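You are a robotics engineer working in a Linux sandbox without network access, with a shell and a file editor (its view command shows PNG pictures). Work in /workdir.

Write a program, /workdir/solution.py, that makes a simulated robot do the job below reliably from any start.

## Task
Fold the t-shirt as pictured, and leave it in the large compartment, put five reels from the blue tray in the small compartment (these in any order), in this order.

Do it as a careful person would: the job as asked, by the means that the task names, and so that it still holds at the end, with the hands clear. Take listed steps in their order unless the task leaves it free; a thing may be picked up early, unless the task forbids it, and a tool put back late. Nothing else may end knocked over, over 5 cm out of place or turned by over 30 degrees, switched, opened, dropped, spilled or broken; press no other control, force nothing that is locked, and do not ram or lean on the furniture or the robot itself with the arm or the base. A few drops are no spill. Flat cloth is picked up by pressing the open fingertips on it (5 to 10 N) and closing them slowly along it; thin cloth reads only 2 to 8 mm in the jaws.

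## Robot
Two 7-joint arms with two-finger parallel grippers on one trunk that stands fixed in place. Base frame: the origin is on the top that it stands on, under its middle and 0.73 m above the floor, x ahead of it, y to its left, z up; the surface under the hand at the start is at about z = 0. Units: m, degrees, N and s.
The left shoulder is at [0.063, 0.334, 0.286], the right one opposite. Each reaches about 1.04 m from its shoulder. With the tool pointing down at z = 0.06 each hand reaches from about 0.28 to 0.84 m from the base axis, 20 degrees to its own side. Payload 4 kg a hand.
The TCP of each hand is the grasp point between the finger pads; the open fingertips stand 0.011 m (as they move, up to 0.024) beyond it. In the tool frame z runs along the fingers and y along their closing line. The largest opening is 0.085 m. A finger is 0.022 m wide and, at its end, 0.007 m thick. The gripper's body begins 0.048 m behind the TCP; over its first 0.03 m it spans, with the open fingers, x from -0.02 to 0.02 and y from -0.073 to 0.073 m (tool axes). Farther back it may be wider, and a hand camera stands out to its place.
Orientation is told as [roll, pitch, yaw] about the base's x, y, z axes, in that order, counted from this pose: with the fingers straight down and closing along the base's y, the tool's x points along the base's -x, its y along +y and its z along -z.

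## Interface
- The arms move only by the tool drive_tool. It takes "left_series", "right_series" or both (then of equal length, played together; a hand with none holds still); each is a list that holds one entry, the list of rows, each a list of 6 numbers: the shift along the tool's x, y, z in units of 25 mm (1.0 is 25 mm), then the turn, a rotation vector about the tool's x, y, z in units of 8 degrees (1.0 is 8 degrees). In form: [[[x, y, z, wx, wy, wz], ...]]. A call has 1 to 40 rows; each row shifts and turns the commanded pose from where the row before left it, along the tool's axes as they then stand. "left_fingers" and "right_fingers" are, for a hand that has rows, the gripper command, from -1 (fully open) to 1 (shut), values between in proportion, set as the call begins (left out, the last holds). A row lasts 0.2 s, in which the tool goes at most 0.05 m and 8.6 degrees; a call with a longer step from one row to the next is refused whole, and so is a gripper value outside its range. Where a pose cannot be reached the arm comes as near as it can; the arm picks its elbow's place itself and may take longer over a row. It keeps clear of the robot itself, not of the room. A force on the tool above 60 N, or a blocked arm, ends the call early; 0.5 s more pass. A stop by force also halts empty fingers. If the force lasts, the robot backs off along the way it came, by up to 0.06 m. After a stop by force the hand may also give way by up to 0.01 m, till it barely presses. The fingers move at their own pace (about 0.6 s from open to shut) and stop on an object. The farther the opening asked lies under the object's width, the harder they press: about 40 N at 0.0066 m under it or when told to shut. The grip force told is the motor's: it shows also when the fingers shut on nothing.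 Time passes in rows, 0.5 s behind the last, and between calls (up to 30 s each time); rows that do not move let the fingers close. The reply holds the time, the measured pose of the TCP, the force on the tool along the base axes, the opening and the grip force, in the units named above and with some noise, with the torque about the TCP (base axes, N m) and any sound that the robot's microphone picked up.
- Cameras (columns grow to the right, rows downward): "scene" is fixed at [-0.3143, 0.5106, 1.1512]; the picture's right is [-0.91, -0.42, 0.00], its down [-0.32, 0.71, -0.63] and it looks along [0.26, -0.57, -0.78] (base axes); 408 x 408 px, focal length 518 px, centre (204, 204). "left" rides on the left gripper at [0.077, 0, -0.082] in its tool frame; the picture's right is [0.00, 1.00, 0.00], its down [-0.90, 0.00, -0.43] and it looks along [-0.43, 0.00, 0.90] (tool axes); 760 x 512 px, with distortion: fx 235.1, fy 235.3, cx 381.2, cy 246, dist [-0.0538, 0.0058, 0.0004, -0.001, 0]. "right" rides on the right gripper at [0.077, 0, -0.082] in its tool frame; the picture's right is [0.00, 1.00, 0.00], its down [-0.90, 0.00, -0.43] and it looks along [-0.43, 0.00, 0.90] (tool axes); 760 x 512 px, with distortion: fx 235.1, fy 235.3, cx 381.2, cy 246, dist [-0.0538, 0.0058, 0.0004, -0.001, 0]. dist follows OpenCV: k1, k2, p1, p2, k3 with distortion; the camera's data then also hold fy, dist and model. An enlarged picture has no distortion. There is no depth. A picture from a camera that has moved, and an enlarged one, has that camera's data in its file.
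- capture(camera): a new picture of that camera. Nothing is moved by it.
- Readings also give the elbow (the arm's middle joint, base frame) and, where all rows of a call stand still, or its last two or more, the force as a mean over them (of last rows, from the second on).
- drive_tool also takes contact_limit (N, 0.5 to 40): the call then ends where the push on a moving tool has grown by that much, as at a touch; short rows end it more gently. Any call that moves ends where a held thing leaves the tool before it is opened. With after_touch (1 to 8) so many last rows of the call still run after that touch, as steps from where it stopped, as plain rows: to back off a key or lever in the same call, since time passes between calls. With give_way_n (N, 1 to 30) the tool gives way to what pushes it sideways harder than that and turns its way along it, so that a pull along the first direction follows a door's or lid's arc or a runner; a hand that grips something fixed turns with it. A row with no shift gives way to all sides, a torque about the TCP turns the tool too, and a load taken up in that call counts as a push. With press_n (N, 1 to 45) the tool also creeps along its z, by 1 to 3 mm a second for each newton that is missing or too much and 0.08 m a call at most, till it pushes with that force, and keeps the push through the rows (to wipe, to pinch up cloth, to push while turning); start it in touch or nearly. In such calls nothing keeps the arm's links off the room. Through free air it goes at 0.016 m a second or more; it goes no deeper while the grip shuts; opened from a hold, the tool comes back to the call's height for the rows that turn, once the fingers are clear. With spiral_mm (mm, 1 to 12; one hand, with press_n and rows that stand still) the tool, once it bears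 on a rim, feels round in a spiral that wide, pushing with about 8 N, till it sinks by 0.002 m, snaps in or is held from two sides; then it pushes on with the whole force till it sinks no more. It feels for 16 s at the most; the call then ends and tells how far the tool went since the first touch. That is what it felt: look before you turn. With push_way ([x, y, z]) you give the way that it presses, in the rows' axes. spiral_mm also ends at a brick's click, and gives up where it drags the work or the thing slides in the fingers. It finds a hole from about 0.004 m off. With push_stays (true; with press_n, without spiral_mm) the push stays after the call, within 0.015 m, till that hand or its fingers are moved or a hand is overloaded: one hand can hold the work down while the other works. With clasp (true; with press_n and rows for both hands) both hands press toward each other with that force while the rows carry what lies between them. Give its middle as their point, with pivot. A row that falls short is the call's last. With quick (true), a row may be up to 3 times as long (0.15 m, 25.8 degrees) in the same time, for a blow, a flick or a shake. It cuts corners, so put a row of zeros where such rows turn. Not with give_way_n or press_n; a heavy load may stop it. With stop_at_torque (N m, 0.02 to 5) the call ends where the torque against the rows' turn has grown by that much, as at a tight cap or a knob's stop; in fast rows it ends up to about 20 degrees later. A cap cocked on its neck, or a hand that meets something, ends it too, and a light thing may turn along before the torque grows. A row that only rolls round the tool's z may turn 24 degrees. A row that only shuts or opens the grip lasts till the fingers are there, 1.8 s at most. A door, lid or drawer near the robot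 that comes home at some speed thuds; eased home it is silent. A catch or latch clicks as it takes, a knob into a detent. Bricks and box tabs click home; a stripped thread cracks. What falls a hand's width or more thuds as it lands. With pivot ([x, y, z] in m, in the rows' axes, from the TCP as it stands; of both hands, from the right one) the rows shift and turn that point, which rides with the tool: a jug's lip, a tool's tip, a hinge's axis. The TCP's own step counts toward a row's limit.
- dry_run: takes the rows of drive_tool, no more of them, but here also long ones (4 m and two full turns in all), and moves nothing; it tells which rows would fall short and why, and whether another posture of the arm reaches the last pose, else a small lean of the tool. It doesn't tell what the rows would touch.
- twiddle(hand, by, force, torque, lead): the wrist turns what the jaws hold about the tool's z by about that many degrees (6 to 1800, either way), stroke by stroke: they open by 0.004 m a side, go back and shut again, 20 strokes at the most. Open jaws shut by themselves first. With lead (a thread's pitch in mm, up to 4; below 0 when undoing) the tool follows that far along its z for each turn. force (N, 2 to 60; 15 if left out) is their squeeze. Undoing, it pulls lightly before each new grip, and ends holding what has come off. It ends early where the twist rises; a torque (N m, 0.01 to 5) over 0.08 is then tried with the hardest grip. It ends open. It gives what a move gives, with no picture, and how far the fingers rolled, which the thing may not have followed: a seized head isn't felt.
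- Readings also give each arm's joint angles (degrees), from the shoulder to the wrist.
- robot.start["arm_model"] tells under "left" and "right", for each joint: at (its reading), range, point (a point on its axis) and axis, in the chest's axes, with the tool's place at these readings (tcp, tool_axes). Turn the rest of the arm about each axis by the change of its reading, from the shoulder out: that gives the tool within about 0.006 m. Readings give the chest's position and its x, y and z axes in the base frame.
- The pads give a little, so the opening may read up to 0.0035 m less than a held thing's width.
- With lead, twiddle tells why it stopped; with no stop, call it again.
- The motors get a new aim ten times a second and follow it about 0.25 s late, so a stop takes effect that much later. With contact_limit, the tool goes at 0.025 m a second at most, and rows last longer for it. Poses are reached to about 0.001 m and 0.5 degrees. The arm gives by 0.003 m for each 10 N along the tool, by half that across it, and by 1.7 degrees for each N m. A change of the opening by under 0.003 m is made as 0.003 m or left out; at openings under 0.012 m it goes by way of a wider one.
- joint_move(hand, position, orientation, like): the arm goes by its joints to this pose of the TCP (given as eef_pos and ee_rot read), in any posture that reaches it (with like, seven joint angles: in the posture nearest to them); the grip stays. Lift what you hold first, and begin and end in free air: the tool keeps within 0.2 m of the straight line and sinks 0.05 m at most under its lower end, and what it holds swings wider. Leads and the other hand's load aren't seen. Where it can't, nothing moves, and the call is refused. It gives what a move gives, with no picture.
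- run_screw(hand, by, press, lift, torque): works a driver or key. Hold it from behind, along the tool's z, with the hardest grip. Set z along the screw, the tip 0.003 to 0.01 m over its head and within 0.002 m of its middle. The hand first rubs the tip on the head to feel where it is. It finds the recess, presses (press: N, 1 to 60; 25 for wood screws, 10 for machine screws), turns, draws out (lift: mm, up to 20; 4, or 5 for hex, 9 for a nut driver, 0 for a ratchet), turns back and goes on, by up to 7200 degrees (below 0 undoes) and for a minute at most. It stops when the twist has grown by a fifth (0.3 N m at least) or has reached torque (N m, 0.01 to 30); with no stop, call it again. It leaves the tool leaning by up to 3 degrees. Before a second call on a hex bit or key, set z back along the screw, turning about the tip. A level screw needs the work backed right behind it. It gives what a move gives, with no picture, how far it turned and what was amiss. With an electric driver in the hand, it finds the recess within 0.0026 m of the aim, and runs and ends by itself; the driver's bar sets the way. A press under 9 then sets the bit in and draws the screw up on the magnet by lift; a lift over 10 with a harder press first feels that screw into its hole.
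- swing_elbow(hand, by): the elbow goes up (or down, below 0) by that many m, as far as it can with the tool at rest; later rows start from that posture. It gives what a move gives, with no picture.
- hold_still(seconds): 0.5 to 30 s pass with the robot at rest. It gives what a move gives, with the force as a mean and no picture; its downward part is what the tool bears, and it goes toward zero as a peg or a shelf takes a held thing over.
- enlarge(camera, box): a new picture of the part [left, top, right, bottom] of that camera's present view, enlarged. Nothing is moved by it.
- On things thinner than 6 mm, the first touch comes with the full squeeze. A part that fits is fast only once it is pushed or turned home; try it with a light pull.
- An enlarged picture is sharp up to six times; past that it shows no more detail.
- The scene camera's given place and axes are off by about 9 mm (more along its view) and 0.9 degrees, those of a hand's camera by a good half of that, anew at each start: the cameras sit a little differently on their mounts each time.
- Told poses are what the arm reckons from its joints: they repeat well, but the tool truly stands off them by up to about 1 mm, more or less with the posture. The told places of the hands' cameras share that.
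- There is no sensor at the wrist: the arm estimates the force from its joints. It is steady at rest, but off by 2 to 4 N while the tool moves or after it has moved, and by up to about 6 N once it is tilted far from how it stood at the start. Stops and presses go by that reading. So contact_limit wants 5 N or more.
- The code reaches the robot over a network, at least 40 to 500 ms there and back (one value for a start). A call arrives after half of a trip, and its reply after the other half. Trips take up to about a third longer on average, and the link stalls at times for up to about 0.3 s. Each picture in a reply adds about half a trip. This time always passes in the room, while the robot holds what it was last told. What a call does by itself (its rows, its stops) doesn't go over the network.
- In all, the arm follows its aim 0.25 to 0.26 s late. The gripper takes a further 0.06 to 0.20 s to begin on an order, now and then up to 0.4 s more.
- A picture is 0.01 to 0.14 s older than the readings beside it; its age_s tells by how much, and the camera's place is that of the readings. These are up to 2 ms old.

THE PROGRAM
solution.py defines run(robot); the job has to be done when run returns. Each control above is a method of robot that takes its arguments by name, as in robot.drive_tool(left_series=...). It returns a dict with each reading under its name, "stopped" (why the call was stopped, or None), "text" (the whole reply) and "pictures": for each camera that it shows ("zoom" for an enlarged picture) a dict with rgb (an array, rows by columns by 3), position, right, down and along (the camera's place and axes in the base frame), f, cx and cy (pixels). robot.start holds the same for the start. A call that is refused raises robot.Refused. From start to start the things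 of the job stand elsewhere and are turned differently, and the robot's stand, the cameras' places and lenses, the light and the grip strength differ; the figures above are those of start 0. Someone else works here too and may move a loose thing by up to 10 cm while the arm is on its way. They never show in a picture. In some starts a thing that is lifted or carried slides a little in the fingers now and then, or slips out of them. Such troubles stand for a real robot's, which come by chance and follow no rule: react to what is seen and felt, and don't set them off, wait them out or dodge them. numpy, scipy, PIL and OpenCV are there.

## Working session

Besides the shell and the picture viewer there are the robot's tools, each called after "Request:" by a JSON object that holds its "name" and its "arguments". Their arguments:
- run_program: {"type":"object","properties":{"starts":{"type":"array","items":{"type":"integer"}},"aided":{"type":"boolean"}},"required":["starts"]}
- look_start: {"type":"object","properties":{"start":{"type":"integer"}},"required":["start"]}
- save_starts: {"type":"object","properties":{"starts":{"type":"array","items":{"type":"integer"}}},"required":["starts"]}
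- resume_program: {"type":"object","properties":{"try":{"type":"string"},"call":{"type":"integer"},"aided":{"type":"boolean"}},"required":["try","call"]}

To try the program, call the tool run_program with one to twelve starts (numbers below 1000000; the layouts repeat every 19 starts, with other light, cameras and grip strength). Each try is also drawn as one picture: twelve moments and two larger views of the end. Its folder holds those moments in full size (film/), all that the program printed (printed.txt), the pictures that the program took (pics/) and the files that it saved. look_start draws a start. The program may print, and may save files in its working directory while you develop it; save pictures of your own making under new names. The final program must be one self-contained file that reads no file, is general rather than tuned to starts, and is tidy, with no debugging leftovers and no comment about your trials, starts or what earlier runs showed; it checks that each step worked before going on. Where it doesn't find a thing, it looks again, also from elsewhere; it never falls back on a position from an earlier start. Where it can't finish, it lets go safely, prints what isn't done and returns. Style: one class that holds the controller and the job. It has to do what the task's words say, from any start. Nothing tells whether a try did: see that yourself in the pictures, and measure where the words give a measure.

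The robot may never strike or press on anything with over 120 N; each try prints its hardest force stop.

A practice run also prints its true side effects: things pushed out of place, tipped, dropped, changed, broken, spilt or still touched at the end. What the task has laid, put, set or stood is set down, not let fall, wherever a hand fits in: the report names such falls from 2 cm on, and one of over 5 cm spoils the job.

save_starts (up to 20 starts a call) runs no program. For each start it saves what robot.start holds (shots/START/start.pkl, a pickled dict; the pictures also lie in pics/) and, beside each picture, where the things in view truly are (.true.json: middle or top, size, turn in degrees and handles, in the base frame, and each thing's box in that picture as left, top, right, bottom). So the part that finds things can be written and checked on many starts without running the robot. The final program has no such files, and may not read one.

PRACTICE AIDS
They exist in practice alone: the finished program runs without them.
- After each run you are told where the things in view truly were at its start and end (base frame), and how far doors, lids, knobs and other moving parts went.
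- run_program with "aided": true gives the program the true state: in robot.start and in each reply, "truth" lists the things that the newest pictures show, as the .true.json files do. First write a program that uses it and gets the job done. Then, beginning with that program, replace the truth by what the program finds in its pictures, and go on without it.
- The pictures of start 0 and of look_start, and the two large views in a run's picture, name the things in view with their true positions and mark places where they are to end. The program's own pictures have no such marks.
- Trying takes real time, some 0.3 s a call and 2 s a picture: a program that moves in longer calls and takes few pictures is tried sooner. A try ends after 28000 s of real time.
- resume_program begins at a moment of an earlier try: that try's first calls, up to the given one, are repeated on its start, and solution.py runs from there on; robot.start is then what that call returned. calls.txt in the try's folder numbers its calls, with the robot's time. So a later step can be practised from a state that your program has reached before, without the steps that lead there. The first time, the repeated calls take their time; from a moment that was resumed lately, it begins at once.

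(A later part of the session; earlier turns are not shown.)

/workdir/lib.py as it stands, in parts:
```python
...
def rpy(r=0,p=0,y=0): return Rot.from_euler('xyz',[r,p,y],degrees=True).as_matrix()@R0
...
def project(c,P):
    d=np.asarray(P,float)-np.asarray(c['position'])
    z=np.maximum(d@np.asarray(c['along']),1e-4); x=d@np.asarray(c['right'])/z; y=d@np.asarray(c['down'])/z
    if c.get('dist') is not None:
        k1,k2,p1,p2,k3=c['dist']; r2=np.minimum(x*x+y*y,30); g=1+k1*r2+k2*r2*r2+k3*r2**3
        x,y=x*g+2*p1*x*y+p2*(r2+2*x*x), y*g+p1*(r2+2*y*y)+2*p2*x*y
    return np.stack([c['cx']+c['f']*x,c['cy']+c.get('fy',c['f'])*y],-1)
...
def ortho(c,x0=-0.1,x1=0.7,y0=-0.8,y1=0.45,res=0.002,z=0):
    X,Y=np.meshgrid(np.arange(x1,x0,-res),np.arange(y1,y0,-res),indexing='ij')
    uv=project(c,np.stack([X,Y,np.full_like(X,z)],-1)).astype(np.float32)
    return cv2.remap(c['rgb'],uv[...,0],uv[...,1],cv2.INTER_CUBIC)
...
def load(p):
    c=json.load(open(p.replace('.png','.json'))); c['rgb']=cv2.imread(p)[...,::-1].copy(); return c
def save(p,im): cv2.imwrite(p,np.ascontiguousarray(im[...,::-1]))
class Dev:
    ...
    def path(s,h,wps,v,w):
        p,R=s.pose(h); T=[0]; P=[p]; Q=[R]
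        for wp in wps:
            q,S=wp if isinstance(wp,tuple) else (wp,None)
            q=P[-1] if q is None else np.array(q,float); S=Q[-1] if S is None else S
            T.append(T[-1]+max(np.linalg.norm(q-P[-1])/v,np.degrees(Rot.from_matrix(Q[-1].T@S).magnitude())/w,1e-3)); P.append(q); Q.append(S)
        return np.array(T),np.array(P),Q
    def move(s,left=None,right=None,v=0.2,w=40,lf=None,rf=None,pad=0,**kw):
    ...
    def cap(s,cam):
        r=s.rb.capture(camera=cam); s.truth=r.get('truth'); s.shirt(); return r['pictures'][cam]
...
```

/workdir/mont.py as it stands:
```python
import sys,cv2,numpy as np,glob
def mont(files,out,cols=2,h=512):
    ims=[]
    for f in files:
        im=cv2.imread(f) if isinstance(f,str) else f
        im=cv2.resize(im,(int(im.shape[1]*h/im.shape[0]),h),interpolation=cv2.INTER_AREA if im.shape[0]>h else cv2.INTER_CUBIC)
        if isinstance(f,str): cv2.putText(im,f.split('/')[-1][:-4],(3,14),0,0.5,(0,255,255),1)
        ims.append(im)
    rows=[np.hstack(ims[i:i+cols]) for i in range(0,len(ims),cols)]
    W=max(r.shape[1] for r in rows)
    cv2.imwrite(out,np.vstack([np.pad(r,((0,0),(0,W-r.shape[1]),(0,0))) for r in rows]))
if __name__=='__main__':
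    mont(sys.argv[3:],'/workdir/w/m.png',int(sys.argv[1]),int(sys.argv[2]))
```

Request:
{"name": "run_program", "arguments": {"starts": [0,1,2,3], "aided": true}}

```text
start 0: the program ran to its end; ended at 21 s after 11 calls; force stops 0; side effects: class tee is still touched; picture: runs/005_start0/film.png
truly, at the start (base frame, m): pink t-shirt middle [0.192, -0.151, 0.032], its own corners (two of the hem, then the upper outer ends) [[0.113, -0.155, 0.001], [0.185, -0.146, 0.001], [0.241, -0.249, 0.001], [0.137, -0.074, 0.001]], the middle of its top edge [0.276, -0.173, 0.005], 21% lying open; reel middle [0.089, 0.185, 0.015], turned 173.0 degrees; small compartment top [0.011, -0.583, 0.004], turned -92.0 degrees; reel middle [0.053, 0.12, 0.015], turned 148.0 degrees; reel middle [0.159, 0.183, 0.015], turned -137.0 degrees; reel middle [0.192, 0.116, 0.015], turned -112.0 degrees; reel middle [0.122, 0.118, 0.015], turned -162.0 degrees; folding leaflet middle [0.509, -0.284, 0.133], turned -86.0 degrees; kit tray middle [0.148, -0.587, 0.011], turned -92.0 degrees
truly, at the end (base frame, m): large compartment top [0.187, -0.588, 0.004], turned -92.0 degrees; pink t-shirt middle [0.252, -0.173, 0.472], its own corners (two of the hem, then the upper outer ends) [[0.197, -0.139, 0.261], [0.193, -0.165, 0.416], [0.257, -0.19, 0.715], [0.275, -0.215, 0.271]], the middle of its top edge [0.189, -0.149, 0.488], 10% lying open; reel middle [0.089, 0.185, 0.015], turned 173.0 degrees; small compartment top [0.011, -0.583, 0.004], turned -92.0 degrees; reel middle [0.053, 0.12, 0.015], turned 148.0 degrees; reel middle [0.159, 0.183, 0.015], turned -137.0 degrees; reel middle [0.192, 0.116, 0.015], turned -112.0 degrees; reel middle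 [0.122, 0.118, 0.015], turned -162.0 degrees
real 2.6] l [0.2327, -0.2311, 0.1509] [0.2, 0.2, 0.1] F[1.1, -0.5, 0.9] gap 0.0428 0.0 err 0.001 q[72, 45, 0, 67, 0, 67, 106] 
   shirt {'centre': [0.192, -0.151, 0.032], 'corners': [[0.091, -0.1, 0.004], [0.24, -0.268, 0.008], [0.29, -0.195, 0.002], [0.121, -0.051, 0.004]], 'top_z': 0.111, 'own_corners': [[0.113, -0.155, 0.001], [0.185, -0.146, 0.001], [0.241, -0.249, 0.001], [0.137, -0.074, 0.001]], 'lies_open': 0.21, 'neck': [0.276, -0.173, 0.005]}
[7.3 +2.3s real 10.4] l [0.2312, -0.2328, 0.0348] [0.0, 0.1, 0.0] F[-0.1, -0.7, 1.7] gap 0.0428 0.4 err 0.002 q[72, 53, 0, 73, 0, 52, 106] 
[8.7 +1.4s real 11.4] l [0.2315, -0.2326, 0.0275] [0.1, 0.1, 0.0] F[0.7, -0.2, 5.5] gap 0.0428 0.6 err 0.028 q[72, 54, 0, 73, 0, 52, 106] stopped in row 4 (left hand): the force on the tool changed by as much as was asked; the commanded pose now lies on the row's line, as far along as the tool got
   !! ["stopped in row 4 (left hand): the force on the tool changed by as much as was asked; the commanded pose now lies on the row's line, as far along as the tool got"]
[11.7 +3.0s real 28.3] l [0.2323, -0.2324, 0.0284] [0.2, 0.0, 0.0] F[-0.4, -0.8, 6.2] gap 0.0032 40.1 q[72, 54, 0, 73, 0, 52, 106] 
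   shirt {'centre': [0.195, -0.164, 0.027], 'corners': [[0.091, -0.1, 0.004], [0.169, -0.266, 0.011], [0.294, -0.21, 0.002], [0.214, -0.065, 0.005]], 'top_z': 0.1, 'own_corners': [[0.113, -0.156, 0.002], [0.19, -0.16, 0.001], [0.242, -0.255, 0.005], [0.137, -0.074, 0.001]], 'lies_open': 0.21, 'neck': [0.281, -0.18, 0.004]}
[16.2 +4.5s real 51.4] l [0.2395, -0.1473, 0.7159] [-70.1, 0.2, 0.0] F[2.0, -1.4, 1.1] gap 0.0028 39.4 err 0.005 q[43, -4, -1, 72, -49, 60, 138] 
   shirt {'centre': [0.248, -0.171, 0.472], 'corners': [[0.172, -0.136, 0.533], [0.209, -0.218, 0.376], [0.301, -0.202, 0.273], [0.313, -0.098, 0.346]], 'top_z': 0.724, 'own_corners': [[0.186, -0.145, 0.262], [0.189, -0.17, 0.417], [0.257, -0.19, 0.715], [0.271, -0.208, 0.27]], 'lies_open': 0.09, 'neck': [0.187, -0.153, 0.488]}
[20.5 +4.3s real 30.6] r [0.3452, -0.5617, 0.4305] [11.5, -44.1, 70.7] F[-1.2, -1.5, -0.7] gap 0.0853 0.1 err 0.027 q[-87, 48, -80, 58, 3, 117, -94] 
   shirt {'centre': [0.252, -0.173, 0.472], 'corners': [[0.174, -0.133, 0.533], [0.206, -0.212, 0.385], [0.302, -0.22, 0.271], [0.327, -0.11, 0.346]], 'top_z': 0.724, 'own_corners': [[0.198, -0.138, 0.261], [0.193, -0.165, 0.416], [0.257, -0.19, 0.715], [0.275, -0.216, 0.271]], 'lies_open': 0.1, 'neck': [0.19, -0.149, 0.488]}
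end 1798350022.4994082

start 1: the program ran to its end; ended at 25 s after 11 calls; force stops 0; side effects: class tee is still touched; picture: runs/005_start1/film.png
truly, at the start (base frame, m): large compartment top [0.274, -0.602, 0.004], turned -100.0 degrees; pink t-shirt middle [0.186, -0.169, 0.032], its own corners (two of the hem, then the upper outer ends) [[0.265, -0.164, 0.001], [0.193, -0.174, 0.001], [0.137, -0.071, 0.001], [0.241, -0.246, 0.001]], the middle of its top edge [0.102, -0.147, 0.005], 20% lying open; reel middle [0.122, 0.09, 0.015], turned 155.0 degrees; small compartment top [0.101, -0.57, 0.004], turned -100.0 degrees; reel middle [0.22, 0.165, 0.015], turned -130.0 degrees; reel middle [0.151, 0.158, 0.015], turned -180.0 degrees; reel middle [0.26, 0.102, 0.015], turned -105.0 degrees; reel middle [0.191, 0.096, 0.015], turned -155.0 degrees; folding leaflet middle [0.467, -0.177, 0.133], turned -90.0 degrees; kit tray middle [0.236, -0.595, 0.011], turned -100.0 degrees
truly, at the end (base frame, m): large compartment top [0.274, -0.602, 0.004], turned -100.0 degrees; pink t-shirt middle [0.232, -0.192, 0.483], its own corners (two of the hem, then the upper outer ends) [[0.266, -0.143, 0.277], [0.204, -0.144, 0.43], [0.224, -0.157, 0.693], [0.195, -0.211, 0.28]], the middle of its top edge [0.257, -0.145, 0.488], 10% lying open; reel middle [0.122, 0.09, 0.015], turned 155.0 degrees; small compartment top [0.101, -0.57, 0.004], turned -100.0 degrees; reel middle [0.22, 0.165, 0.015], turned -130.0 degrees; reel middle [0.151, 0.158, 0.015], turned -180.0 degrees; reel middle [0.26, 0.102, 0.015], turned -105.0 degrees; reel middle [0.191, 0.096, 0.015], turned -155.0 degrees; kit tray middle [0.236, -0.595, 0.011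], turned -100.0 degrees
452, -0.0878, 0.149] [0.1, 0.1, 0.0] F[0.6, 0.4, -0.6] gap 0.0429 0.2 err 0.002 q[68, 27, -13, 103, 7, 50, 94] 
   shirt {'centre': [0.186, -0.169, 0.032], 'corners': [[0.088, -0.125, 0.002], [0.257, -0.269, 0.004], [0.287, -0.22, 0.004], [0.138, -0.052, 0.008]], 'top_z': 0.111, 'own_corners': [[0.265, -0.164, 0.001], [0.193, -0.174, 0.001], [0.137, -0.071, 0.001], [0.241, -0.246, 0.001]], 'lies_open': 0.2, 'neck': [0.102, -0.147, 0.005]}
[7.5 +2.5s real 11.0] l [0.1462, -0.0902, 0.0356] [0.1, 0.2, 0.1] F[1.6, -0.5, 0.2] gap 0.0429 0.1 err 0.001 q[70, 39, -11, 109, 13, 32, 89] 
[9.1 +1.6s real 11.8] l [0.1461, -0.0899, 0.0277] [0.0, 0.1, 0.0] F[-0.3, -0.1, 1.1] gap 0.0429 0.1 err 0.028 q[70, 40, -10, 109, 13, 31, 89] stopped in row 4 (left hand): the force on the tool changed by as much as was asked; the commanded pose now lies on the row's line, as far along as the tool got
   !! ["stopped in row 4 (left hand): the force on the tool changed by as much as was asked; the commanded pose now lies on the row's line, as far along as the tool got"]
[15.7 +6.6s real 79.8] l [0.1464, -0.0921, 0.0285] [-0.7, -0.2, -0.2] F[2.5, 0.0, 5.8] gap 0.0061 3.1 q[70, 40, -10, 109, 13, 30, 89] 
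   shirt {'centre': [0.183, -0.158, 0.027], 'corners': [[0.084, -0.121, 0.002], [0.164, -0.255, 0.005], [0.287, -0.22, 0.004], [0.205, -0.055, 0.012]], 'top_z': 0.101, 'own_corners': [[0.265, -0.164, 0.002], [0.189, -0.161, 0.001], [0.136, -0.069, 0.001], [0.241, -0.246, 0.001]], 'lies_open': 0.2, 'neck': [0.098, -0.141, 0.004]}
[19.8 +4.1s real 42.4] l [0.2422, -0.156, 0.7149] [-69.1, 0.0, 0.0] F[-0.8, -4.7, -1.6] gap 0.0032 19.8 err 0.008 q[31, -2, -14, 70, -48, 61, 137] 
   shirt {'centre': [0.233, -0.191, 0.484], 'corners': [[0.199, -0.127, 0.411], [0.191, -0.237, 0.281], [0.287, -0.277, 0.362], [0.27, -0.123, 0.309]], 'top_z': 0.729, 'own_corners': [[0.271, -0.143, 0.279], [0.206, -0.142, 0.431], [0.225, -0.157, 0.694], [0.196, -0.21, 0.281]], 'lies_open': 0.1, 'neck': [0.258, -0.142, 0.49]}
[24.4 +4.6s real 25.4] r [0.3449, -0.562, 0.4296] [11.9, -43.6, 70.3] F[0.6, 0.8, 0.3] gap 0.0851 0.1 err 0.028 q[-86, 46, -75, 58, 0, 117, -91] 
   shirt {'centre': [0.232, -0.192, 0.482], 'corners': [[0.196, -0.129, 0.41], [0.195, -0.243, 0.284], [0.287, -0.277, 0.361], [0.263, -0.122, 0.307]], 'top_z': 0.728, 'own_corners': [[0.266, -0.143, 0.277], [0.204, -0.144, 0.43], [0.224, -0.157, 0.693], [0.195, -0.211, 0.28]], 'lies_open': 0.1, 'neck': [0.257, -0.145, 0.488]}
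end 1798350058.4350567

start 2: the program ran to its end; ended at 19 s after 11 calls; force stops 0; side effects: class tee is still touched; picture: runs/005_start2/film.png
truly, at the start (base frame, m): large compartment top [0.199, -0.581, 0.004], turned -98.0 degrees; pink t-shirt middle [0.192, -0.151, 0.032], its own corners (two of the hem, then the upper outer ends) [[0.113, -0.155, 0.001], [0.185, -0.146, 0.001], [0.241, -0.249, 0.001], [0.137, -0.074, 0.001]], the middle of its top edge [0.276, -0.173, 0.005], 21% lying open; reel middle [0.212, 0.081, 0.015], turned -163.0 degrees; small compartment top [0.025, -0.557, 0.004], turned -98.0 degrees; reel middle [0.143, 0.084, 0.015], turned 147.0 degrees; reel middle [0.25, 0.145, 0.015], turned -138.0 degrees; reel middle [0.181, 0.148, 0.015], turned 172.0 degrees; reel middle [0.281, 0.077, 0.015], turned -113.0 degrees; folding leaflet middle [0.526, -0.262, 0.133], turned -88.0 degrees; kit tray middle [0.16, -0.576, 0.011], turned -98.0 degrees
truly, at the end (base frame, m): large compartment top [0.199, -0.581, 0.004], turned -98.0 degrees; pink t-shirt middle [0.245, -0.178, 0.518], its own corners (two of the hem, then the upper outer ends) [[0.226, -0.118, 0.451], [0.233, -0.22, 0.291], [0.245, -0.165, 0.336], [0.225, -0.165, 0.637]], the middle of its top edge [0.314, -0.184, 0.536], 12% lying open; reel middle [0.212, 0.081, 0.015], turned -163.0 degrees; small compartment top [0.025, -0.557, 0.004], turned -98.0 degrees; reel middle [0.143, 0.084, 0.015], turned 147.0 degrees; reel middle [0.25, 0.145, 0.015], turned -138.0 degrees; reel middle [0.181, 0.148, 0.015], turned 172.0 degrees; reel middle [0.281, 0.077, 0.015], turned -113.0 degrees
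84, -0.0906, 0.1498] [0.0, -0.1, 0.0] F[-0.2, 0.8, 0.6] gap 0.0424 0.1 err 0.000 q[67, 27, -14, 102, 9, 50, 93] 
   shirt {'centre': [0.192, -0.151, 0.032], 'corners': [[0.091, -0.1, 0.004], [0.24, -0.268, 0.008], [0.29, -0.195, 0.002], [0.121, -0.051, 0.004]], 'top_z': 0.111, 'own_corners': [[0.113, -0.155, 0.001], [0.185, -0.146, 0.001], [0.241, -0.249, 0.001], [0.137, -0.074, 0.001]], 'lies_open': 0.21, 'neck': [0.276, -0.173, 0.005]}
[6.1 +1.8s real 6.8] l [0.148, -0.0902, 0.0357] [-0.1, 0.0, 0.0] F[0.3, -0.7, 3.1] gap 0.0424 0.1 err 0.001 q[69, 39, -11, 109, 14, 32, 88] 
[7.5 +1.4s real 11.7] l [0.148, -0.0907, 0.0341] [-0.5, 0.0, 0.0] F[1.6, 1.4, 4.8] gap 0.0424 0.4 err 0.034 q[69, 39, -12, 109, 14, 31, 88] stopped in row 3 (left hand): the force on the tool changed by as much as was asked; the commanded pose now lies on the row's line, as far along as the tool got
   !! ["stopped in row 3 (left hand): the force on the tool changed by as much as was asked; the commanded pose now lies on the row's line, as far along as the tool got"]
[9.9 +2.4s real 21.9] l [0.1482, -0.0911, 0.0334] [-0.1, 0.2, -0.1] F[1.6, 0.9, 5.7] gap 0.0032 34.7 q[69, 40, -12, 109, 14, 32, 88] 
   shirt {'centre': [0.188, -0.144, 0.024], 'corners': [[0.091, -0.088, 0.007], [0.242, -0.266, 0.011], [0.291, -0.194, 0.002], [0.123, -0.042, 0.002]], 'top_z': 0.079, 'own_corners': [[0.113, -0.156, 0.002], [0.188, -0.152, 0.001], [0.242, -0.249, 0.001], [0.137, -0.066, 0.001]], 'lies_open': 0.21, 'neck': [0.277, -0.172, 0.005]}
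[13.9 +4.0s real 47.8] l [0.2392, -0.1501, 0.7191] [-70.0, 0.0, 0.4] F[1.4, -1.8, -2.5] gap 0.0032 34.7 err 0.001 q[30, -4, -14, 71, -50, 60, 138] 
   shirt {'centre': [0.244, -0.18, 0.519], 'corners': [[0.144, -0.162, 0.422], [0.19, -0.233, 0.371], [0.339, -0.19, 0.388], [0.271, -0.116, 0.656]], 'top_z': 0.717, 'own_corners': [[0.227, -0.119, 0.452], [0.229, -0.225, 0.293], [0.242, -0.169, 0.337], [0.225, -0.165, 0.638]], 'lies_open': 0.12, 'neck': [0.312, -0.186, 0.537]}
[18.4 +4.5s real 32.3] r [0.3451, -0.5605, 0.4303] [11.6, -43.6, 70.8] F[0.6, 0.0, -0.9] gap 0.0852 0.1 err 0.027 q[-87, 47, -78, 58, 2, 117, -93] 
   shirt {'centre': [0.245, -0.178, 0.518], 'corners': [[0.15, -0.151, 0.414], [0.178, -0.225, 0.37], [0.339, -0.195, 0.381], [0.278, -0.12, 0.647]], 'top_z': 0.716, 'own_corners': [[0.226, -0.118, 0.451], [0.233, -0.22, 0.291], [0.245, -0.165, 0.336], [0.225, -0.165, 0.637]], 'lies_open': 0.12, 'neck': [0.314, -0.184, 0.536]}
end 1798350008.0039797

start 3: the program ran to its end; ended at 20 s after 11 calls; force stops 0; side effects: class tee is still touched; picture: runs/005_start3/film.png
truly, at the start (base frame, m): large compartment top [0.233, -0.529, 0.004], turned -82.0 degrees; pink t-shirt middle [0.186, -0.169, 0.032], its own corners (two of the hem, then the upper outer ends) [[0.265, -0.164, 0.001], [0.193, -0.174, 0.001], [0.137, -0.071, 0.001], [0.241, -0.246, 0.001]], the middle of its top edge [0.102, -0.147, 0.005], 20% lying open; reel middle [0.061, 0.152, 0.015], turned 136.0 degrees; reel middle [0.11, 0.208, 0.015], turned 161.0 degrees; reel middle [0.177, 0.191, 0.015], turned -149.0 degrees; reel middle [0.195, 0.119, 0.015], turned -124.0 degrees; reel middle [0.128, 0.135, 0.015], turned -174.0 degrees; folding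 leaflet middle [0.525, -0.19, 0.133], turned -88.0 degrees; kit tray middle [0.194, -0.535, 0.011], turned -82.0 degrees; blue tray middle [0.136, 0.167, 0.005], turned -104.0 degrees
truly, at the end (base frame, m): large compartment top [0.233, -0.529, 0.004], turned -82.0 degrees; pink t-shirt middle [0.234, -0.173, 0.512], its own corners (two of the hem, then the upper outer ends) [[0.266, -0.125, 0.441], [0.267, -0.171, 0.286], [0.223, -0.209, 0.32], [0.248, -0.215, 0.658]], the middle of its top edge [0.191, -0.118, 0.531], 12% lying open; reel middle [0.061, 0.152, 0.015], turned 136.0 degrees; reel middle [0.11, 0.208, 0.015], turned 161.0 degrees; reel middle [0.177, 0.191, 0.015], turned -149.0 degrees; reel middle [0.195, 0.119, 0.015], turned -124.0 degrees; reel middle [0.128, 0.135, 0.015], turned -174.0 degrees
 [0.2291, -0.2304, 0.1501] [0.0, 0.0, 0.1] F[0.3, 1.9, 1.2] gap 0.0429 0.0 err 0.001 q[69, 45, -7, 68, 5, 66, 103] 
   shirt {'centre': [0.186, -0.169, 0.032], 'corners': [[0.088, -0.125, 0.002], [0.257, -0.269, 0.004], [0.287, -0.22, 0.004], [0.138, -0.052, 0.008]], 'top_z': 0.111, 'own_corners': [[0.265, -0.164, 0.001], [0.193, -0.174, 0.001], [0.137, -0.071, 0.001], [0.241, -0.246, 0.001]], 'lies_open': 0.2, 'neck': [0.102, -0.147, 0.005]}
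[5.5 +1.8s real 9.1] l [0.2303, -0.2301, 0.0367] [0.0, 0.0, 0.1] F[-0.3, 0.3, 5.6] gap 0.0429 1.0 err 0.002 q[70, 53, -5, 74, 5, 52, 103] 
[7.0 +1.5s real 12.9] l [0.2299, -0.2305, 0.0343] [0.0, 0.0, 0.1] F[-1.0, 1.0, 6.4] gap 0.0429 1.1 err 0.034 q[70, 53, -5, 74, 6, 52, 102] stopped in row 4 (left hand): the force on the tool changed by as much as was asked; the commanded pose now lies on the row's line, as far along as the tool got
   !! ["stopped in row 4 (left hand): the force on the tool changed by as much as was asked; the commanded pose now lies on the row's line, as far along as the tool got"]
[9.9 +2.9s real 25.6] l [0.2296, -0.2297, 0.0337] [0.1, 0.0, 0.1] F[0.2, 2.2, 5.7] gap 0.0036 32.0 q[69, 53, -6, 74, 6, 52, 102] 
   shirt {'centre': [0.19, -0.176, 0.024], 'corners': [[0.085, -0.138, 0.002], [0.258, -0.276, 0.002], [0.292, -0.179, 0.001], [0.133, -0.057, 0.012]], 'top_z': 0.079, 'own_corners': [[0.267, -0.161, 0.002], [0.19, -0.167, 0.002], [0.136, -0.071, 0.001], [0.241, -0.253, 0.001]], 'lies_open': 0.21, 'neck': [0.101, -0.149, 0.005]}
[14.6 +4.7s real 54.0] l [0.2405, -0.1473, 0.7179] [-70.0, -0.2, -0.1] F[-1.5, 0.1, 1.5] gap 0.0033 32.0 err 0.003 q[36, -4, -7, 72, -50, 61, 139] 
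   shirt {'centre': [0.232, -0.17, 0.512], 'corners': [[0.162, -0.196, 0.399], [0.301, -0.237, 0.386], [0.32, -0.172, 0.421], [0.179, -0.093, 0.374]], 'top_z': 0.715, 'own_corners': [[0.266, -0.123, 0.442], [0.262, -0.166, 0.286], [0.215, -0.206, 0.32], [0.249, -0.214, 0.658]], 'lies_open': 0.12, 'neck': [0.191, -0.116, 0.532]}
[19.2 +4.6s real 35.5] r [0.3455, -0.5617, 0.4301] [12.1, -43.3, 70.0] F[-0.8, -2.2, 3.3] gap 0.0851 0.1 err 0.028 q[-86, 47, -76, 57, 1, 117, -92] 
   shirt {'centre': [0.234, -0.172, 0.512], 'corners': [[0.167, -0.199, 0.398], [0.295, -0.248, 0.387], [0.312, -0.178, 0.419], [0.184, -0.097, 0.372]], 'top_z': 0.715, 'own_corners': [[0.266, -0.124, 0.441], [0.266, -0.171, 0.286], [0.222, -0.209, 0.32], [0.248, -0.215, 0.658]], 'lies_open': 0.12, 'neck': [0.191, -0.118, 0.531]}
end 1798350024.9589334
```

```bash
cd /workdir; grep -h "^begin\|^end" runs/005_start*/printed.txt; python3 mont.py 2 400 $(for i in 0 1 2 3; do ls runs/005_start$i/pics/*.png | tail -2; done)
```

```text
begin 1798349872.541319
end 1798350022.4994082
begin 1798349871.5423365
end 1798350058.4350567
begin 1798349871.548946
end 1798350008.0039797
begin 1798349871.4898908
end 1798350024.9589334
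```

View /workdir/w/m.png

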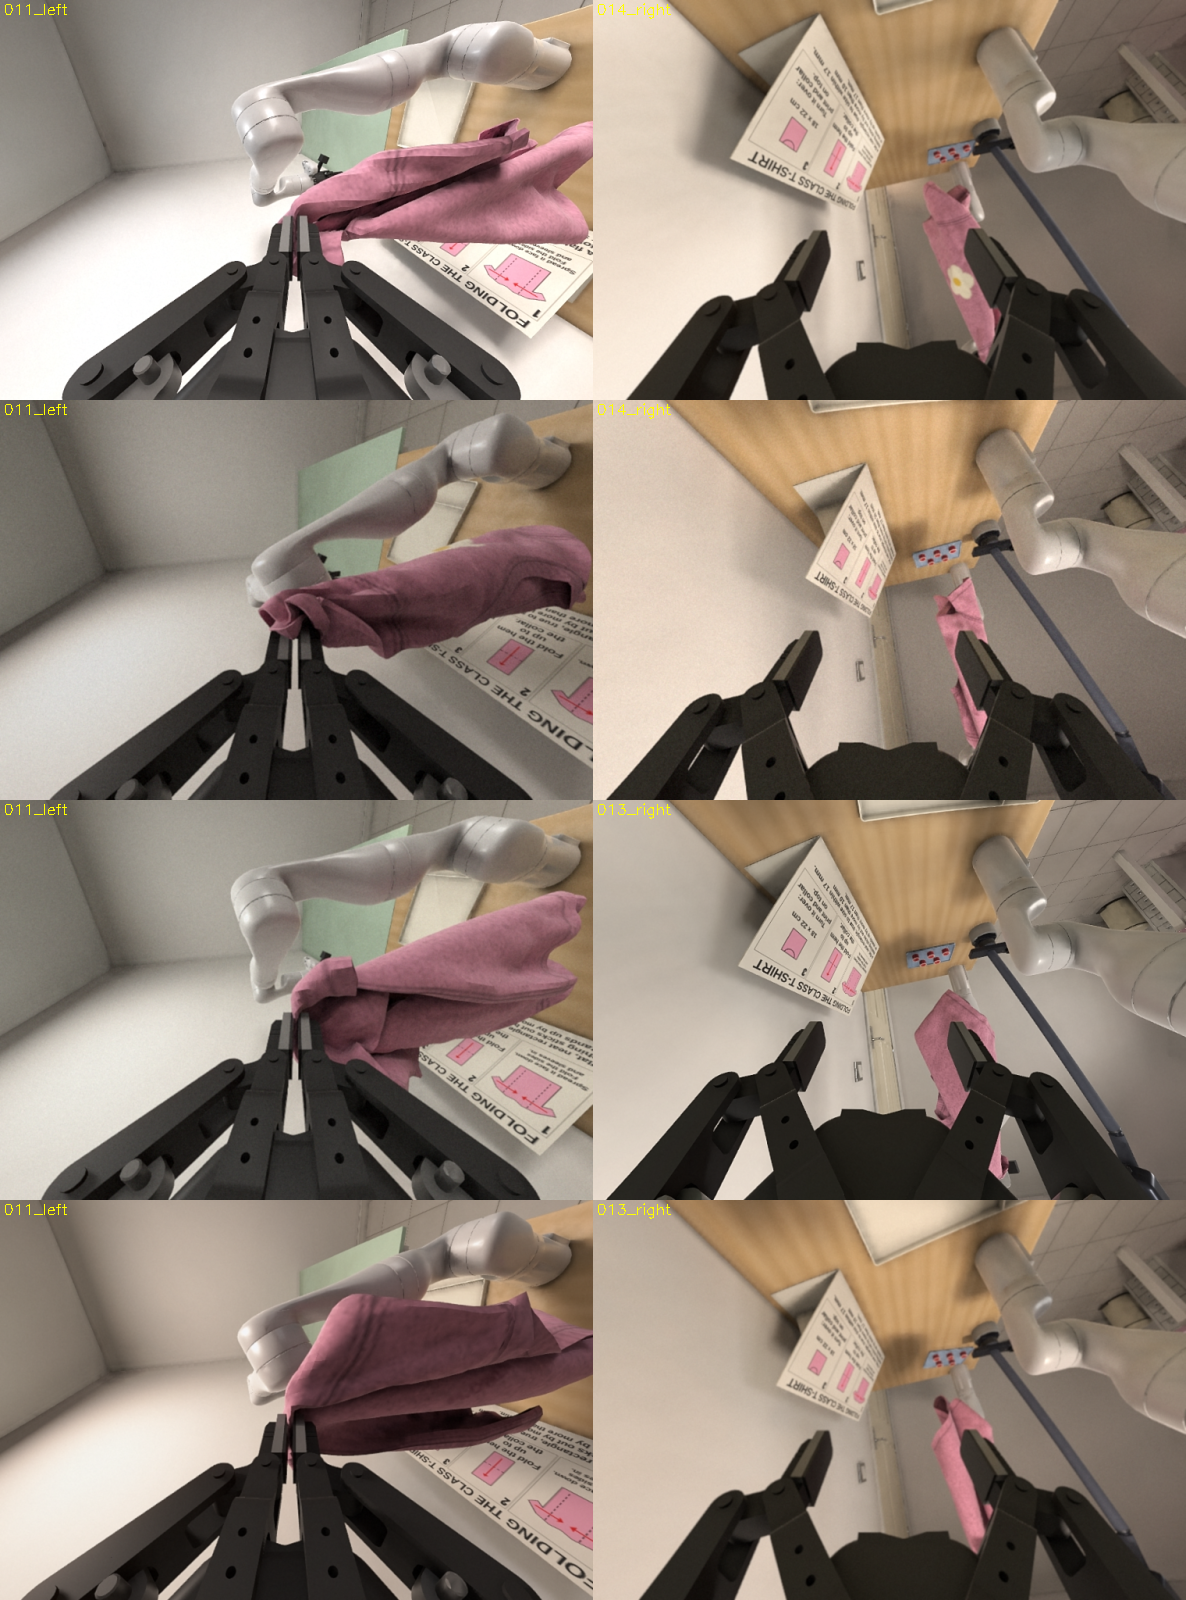

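```bash
cd /workdir; cat >> lib.py <<'EOF'
import sys
def quiet():
    sys.stdout=open('log.txt','w',buffering=1)
def stno(): return int(os.getcwd().split('start')[-1].split('_')[0])
EOF
cat > solution.py <<'EOF'
import sys; sys.path.insert(0,'/workdir')
from lib import *
def run(robot):
    quiet()
    d=Dev(robot)
    d.move(left=[([0.3,-0.1,0.36],rpy())],right=[([0.45,-0.62,0.36],rpy())])
    d.move(left=[([0.36,-0.25,0.3],rpy(0,-15,0))])
    d.cap('left')
    robot.enlarge(camera='left',box=[180,60,560,310])
    robot.enlarge(camera='left',box=[400,140,560,290])
    d.move(right=[([0.52,-0.66,0.22],rpy(0,-40,90))])
    d.cap('right')
    d.move(right=[([0.4,-0.8,0.36],rpy(0,0,0))])
    d.cap('right')
    d.move(right=[([0.3,-0.86,0.05],rpy(0,0,0))],rf=1)
    d.move(right=[[0.3,-0.86,-0.03]],v=0.02,contact_limit=6)
    d.move(right=[[0.3,-0.86,0.06],[0.4,-0.7,0.06],[0.4,-0.7,0.04]])
    d.move(right=[[0.4,-0.7,-0.03]],v=0.02,contact_limit=6)
    d.move(right=[[0.4,-0.7,0.06],[0.53,-0.58,0.08]])
    d.move(right=[([0.46,-0.56,0.06],rpy(0,0,0))])
    d.cap('right')
    d.move(right=[[0.45,-0.48,0.04]],v=0.02,contact_limit=15)
    d.cap('right'); print(d.truth)
EOF
```

```text
(no output)
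```

Request:
{"name": "run_program", "arguments": {"starts": [0], "aided": true}}

```text
start 0: the program ran to its end; ended at 29 s after 18 calls; force stops 0; side effects: shirt leaflet is still touched; picture: runs/006_start0/film.png
truly, at the start (base frame, m): pink t-shirt middle [0.192, -0.151, 0.032], its own corners (two of the hem, then the upper outer ends) [[0.113, -0.155, 0.001], [0.185, -0.146, 0.001], [0.241, -0.249, 0.001], [0.137, -0.074, 0.001]], the middle of its top edge [0.276, -0.173, 0.005], 21% lying open; reel middle [0.089, 0.185, 0.015], turned 173.0 degrees; small compartment top [0.011, -0.583, 0.004], turned -92.0 degrees; reel middle [0.053, 0.12, 0.015], turned 148.0 degrees; reel middle [0.159, 0.183, 0.015], turned -137.0 degrees; reel middle [0.192, 0.116, 0.015], turned -112.0 degrees; reel middle [0.122, 0.118, 0.015], turned -162.0 degrees; folding leaflet middle [0.509, -0.284, 0.133], turned -86.0 degrees; kit tray middle [0.148, -0.587, 0.011], turned -92.0 degrees
truly, at the end (base frame, m): large compartment top [0.187, -0.588, 0.004], turned -92.0 degrees; pink t-shirt middle [0.192, -0.151, 0.032], its own corners (two of the hem, then the upper outer ends) [[0.113, -0.155, 0.001], [0.185, -0.146, 0.001], [0.241, -0.249, 0.001], [0.137, -0.074, 0.001]], the middle of its top edge [0.276, -0.173, 0.005], 21% lying open; reel middle [0.089, 0.185, 0.015], turned 173.0 degrees; small compartment top [0.011, -0.583, 0.004], turned -92.0 degrees; reel middle [0.053, 0.12, 0.015], turned 148.0 degrees; reel middle [0.159, 0.183, 0.015], turned -137.0 degrees; reel middle [0.192, 0.116, 0.015], turned -112.0 degrees; reel middle [0.122, 0.118, 0.015], turned -162.0 degrees; folding leaflet middle [0.516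, -0.253, 0.133], turned -87.0 degrees; kit tray middle [0.148, -0.587, 0.011], turned -92.0 degrees
```

```bash
cd /workdir; cut -c1-190 runs/006_start0/log.txt | grep -v "shirt\|!!"; python3 mont.py 2 480 $(ls runs/006_start0/pics/*.png | grep -v 000_ | tail -6)
```

```text
[2.2 +2.2s real 3.2] l [0.2997, -0.0999, 0.3605] [0.0, -0.1, 0.0] F[-1.1, -0.5, -0.7] gap 0.0853 0.1 err 0.001 q[61, 25, 0, 64, 0, 90, 119] 
[2.2 +2.2s real 3.2] r [0.4491, -0.6203, 0.3602] [-0.1, -0.1, 0.0] F[-0.9, 0.4, 0.8] gap 0.0853 0.0 err 0.001 q[-15, 25, 37, 67, -15, 91, -130] 
[3.8 +1.6s real 2.1] l [0.3597, -0.2503, 0.2998] [0.0, -14.8, 0.2] F[0.9, -2.2, 2.8] gap 0.0853 0.0 err 0.000 q[70, 47, 3, 38, 11, 89, 112] 
[9.1 +5.3s real 8.3] r [0.5206, -0.6598, 0.2201] [0.2, -40.0, 89.9] F[-1.0, 0.7, 0.9] gap 0.0853 0.0 err 0.001 q[-53, 69, -31, 21, -2, 118, -56] 
[12.5 +3.4s real 5.5] r [0.3989, -0.7999, 0.3602] [-0.2, -0.2, 0.0] F[0.1, -0.6, -0.8] gap 0.0853 0.0 err 0.001 q[-56, 40, -6, 38, 4, 101, -127] 
[15.0 +2.5s real 5.6] r [0.2996, -0.8589, 0.0484] [0.1, 0.0, 0.0] F[-1.7, -1.3, 1.2] gap 0.0 32.5 err 0.002 q[-68, 51, -5, 75, 5, 53, -117] 
[17.4 +2.4s real 5.9] r [0.2994, -0.8598, 0.0239] [0.1, 0.0, 0.0] F[-1.6, -0.3, 2.0] gap 0.0 32.0 err 0.054 q[-69, 54, -6, 75, 6, 50, -118] stopped in row 9 (right hand): the force on the to
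[19.4 +2.0s real 5.2] r [0.4005, -0.7, 0.0397] [-0.1, 0.1, 0.0] F[-2.0, 1.4, 2.2] gap 0.0 32.2 err 0.001 q[-50, 44, -4, 94, 4, 41, -136] 
[21.3 +1.9s real 3.9] r [0.4006, -0.6995, 0.024] [0.1, 0.0, 0.0] F[-2.0, 1.1, 1.1] gap 0.0 31.9 err 0.054 q[-50, 46, -5, 94, 5, 39, -137] stopped in row 6 (right hand): the force on the tool
[23.1 +1.8s real 4.1] r [0.5297, -0.5802, 0.0801] [-0.1, 0.2, 0.0] F[-2.2, 0.1, 2.4] gap 0.0 32.3 err 0.000 q[-30, 43, -3, 85, 3, 50, -154] 
[24.1 +1.0s real 2.5] r [0.4602, -0.5598, 0.0604] [0.3, -0.4, -0.1] F[-2.1, -0.1, 0.1] gap 0.0 31.9 err 0.000 q[-33, 38, -4, 102, 4, 38, -153] 
[29.0 +4.9s real 9.5] r [0.4505, -0.4802, 0.0398] [0.3, -0.2, -0.1] F[0.6, -1.0, 2.4] gap 0.0 32.4 err 0.001 q[-20, 37, 1, 111, -2, 30, -155] 
```

View /workdir/w/m.png

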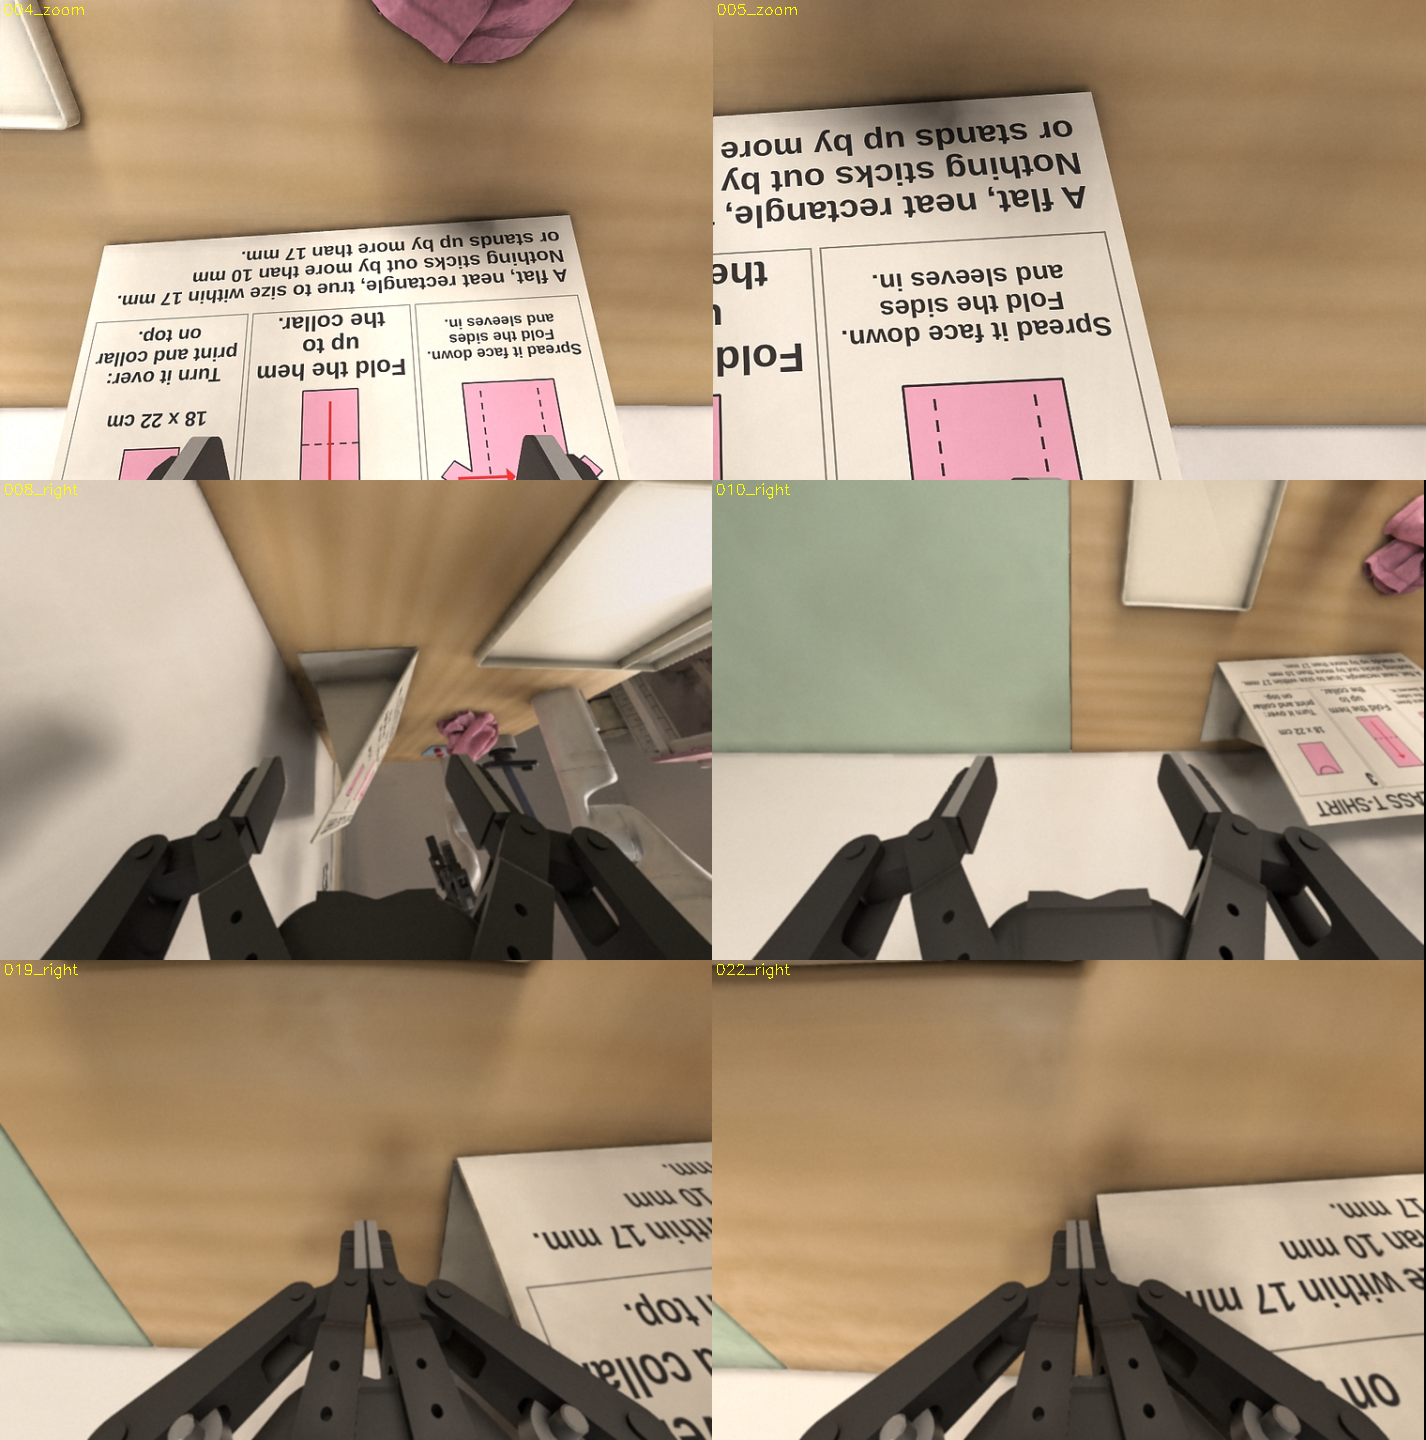

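```bash
cd /workdir; cat > w/leaf.py <<'EOF'
import sys; sys.path.insert(0,'/workdir')
from lib import *
out=[]
for f in ['runs/003_start0/pics/007_zoom.png','runs/003_start0/pics/003_left.png','runs/003_start0/pics/001_zoom.png']:
    c=load(f)
    yaw=np.radians(-86); ex=np.array([np.cos(yaw),np.sin(yaw),0]); ey=np.array([-np.sin(yaw),np.cos(yaw),0])
    foot=np.array([0.509,-0.284,0.001])-ey*0.0955
    up=ey*np.sin(np.radians(27))+np.array([0,0,np.cos(np.radians(27))])
    V,U=np.meshgrid(np.arange(0.32,-0.02,-0.0005),np.arange(-0.23,0.23,0.0005),indexing='ij')
    uv=project(c,foot+U[...,None]*ex+V[...,None]*up).astype(np.float32)
    out.append(cv2.remap(c['rgb'],uv[...,0],uv[...,1],cv2.INTER_CUBIC))
save('w/o.png',np.hstack(out[:2]))
EOF
python3 w/leaf.py
```

```text
(no output)
```

View /workdir/w/o.png

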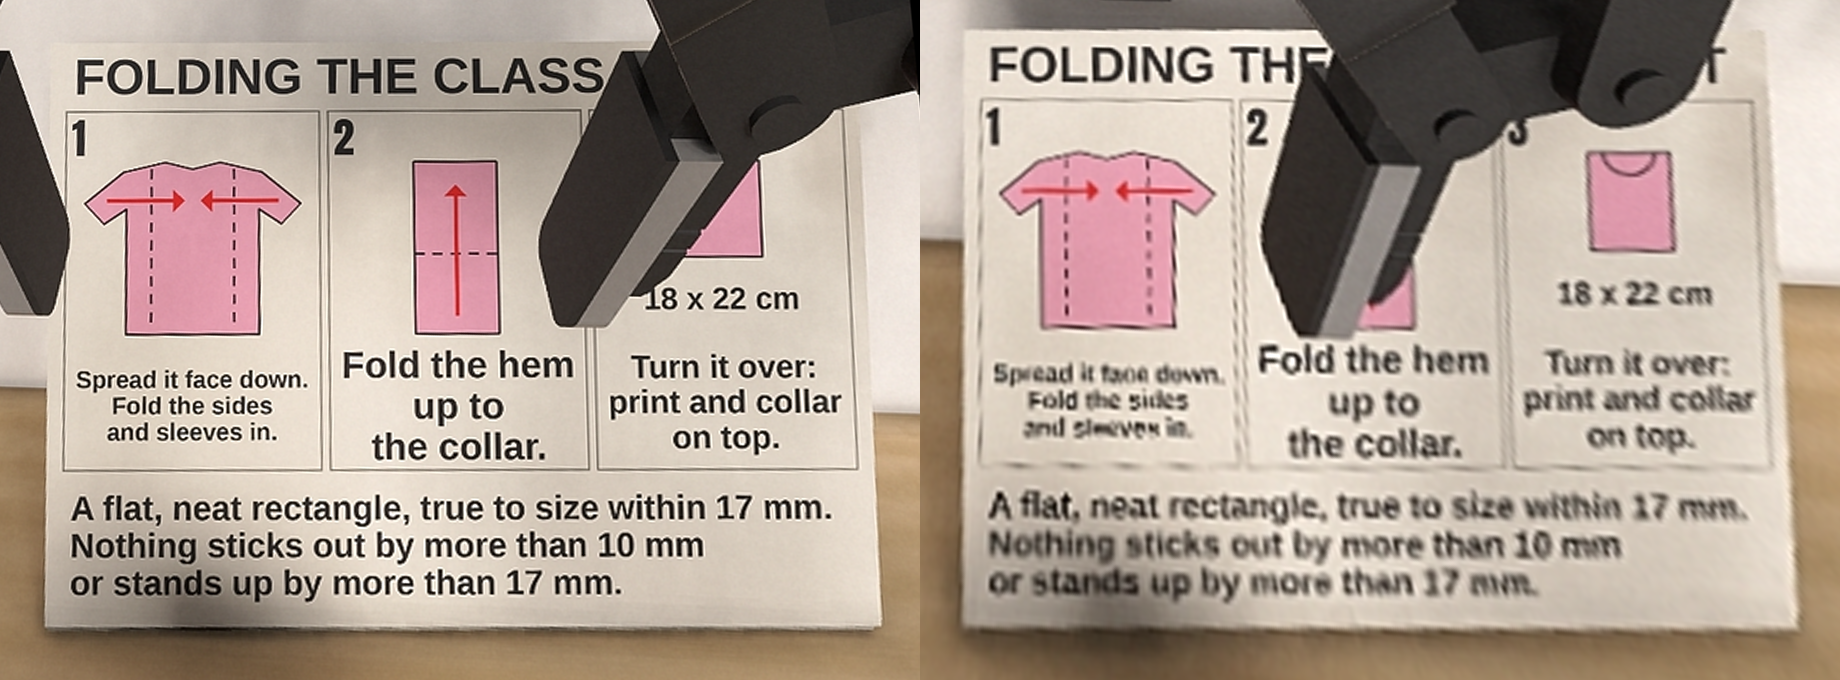

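```bash
cd /workdir; cat > w/o19.py <<'EOF'
import sys; sys.path.insert(0,'/workdir')
from lib import *
out=[]
for i in range(19):
    a=ortho(load(f'shots/{i}/pics/000_left.png'),0.1,0.7,-0.3,0.45,0.0025); b=ortho(load(f'shots/{i}/pics/000_right.png'),0.1,0.7,-1.0,-0.3,0.0025)
    im=np.hstack([a,b])[:240,:580].copy()
    im[20,::3]=(255,0,0); im[::3,int((0.45+0.795)/0.0025)]=(255,0,0);im[::3,int((0.45-0.39)/0.0025)]=(255,0,0)
    cv2.putText(im,str(i),(5,230),0,0.6,(255,255,0),2); out.append(im)
out+= [out[0]*0]*2
save('w/o.png',np.vstack([np.hstack(out[i:i+3]) for i in range(0,21,3)]))
EOF
python3 w/o19.py
```

```text
(no output)
```

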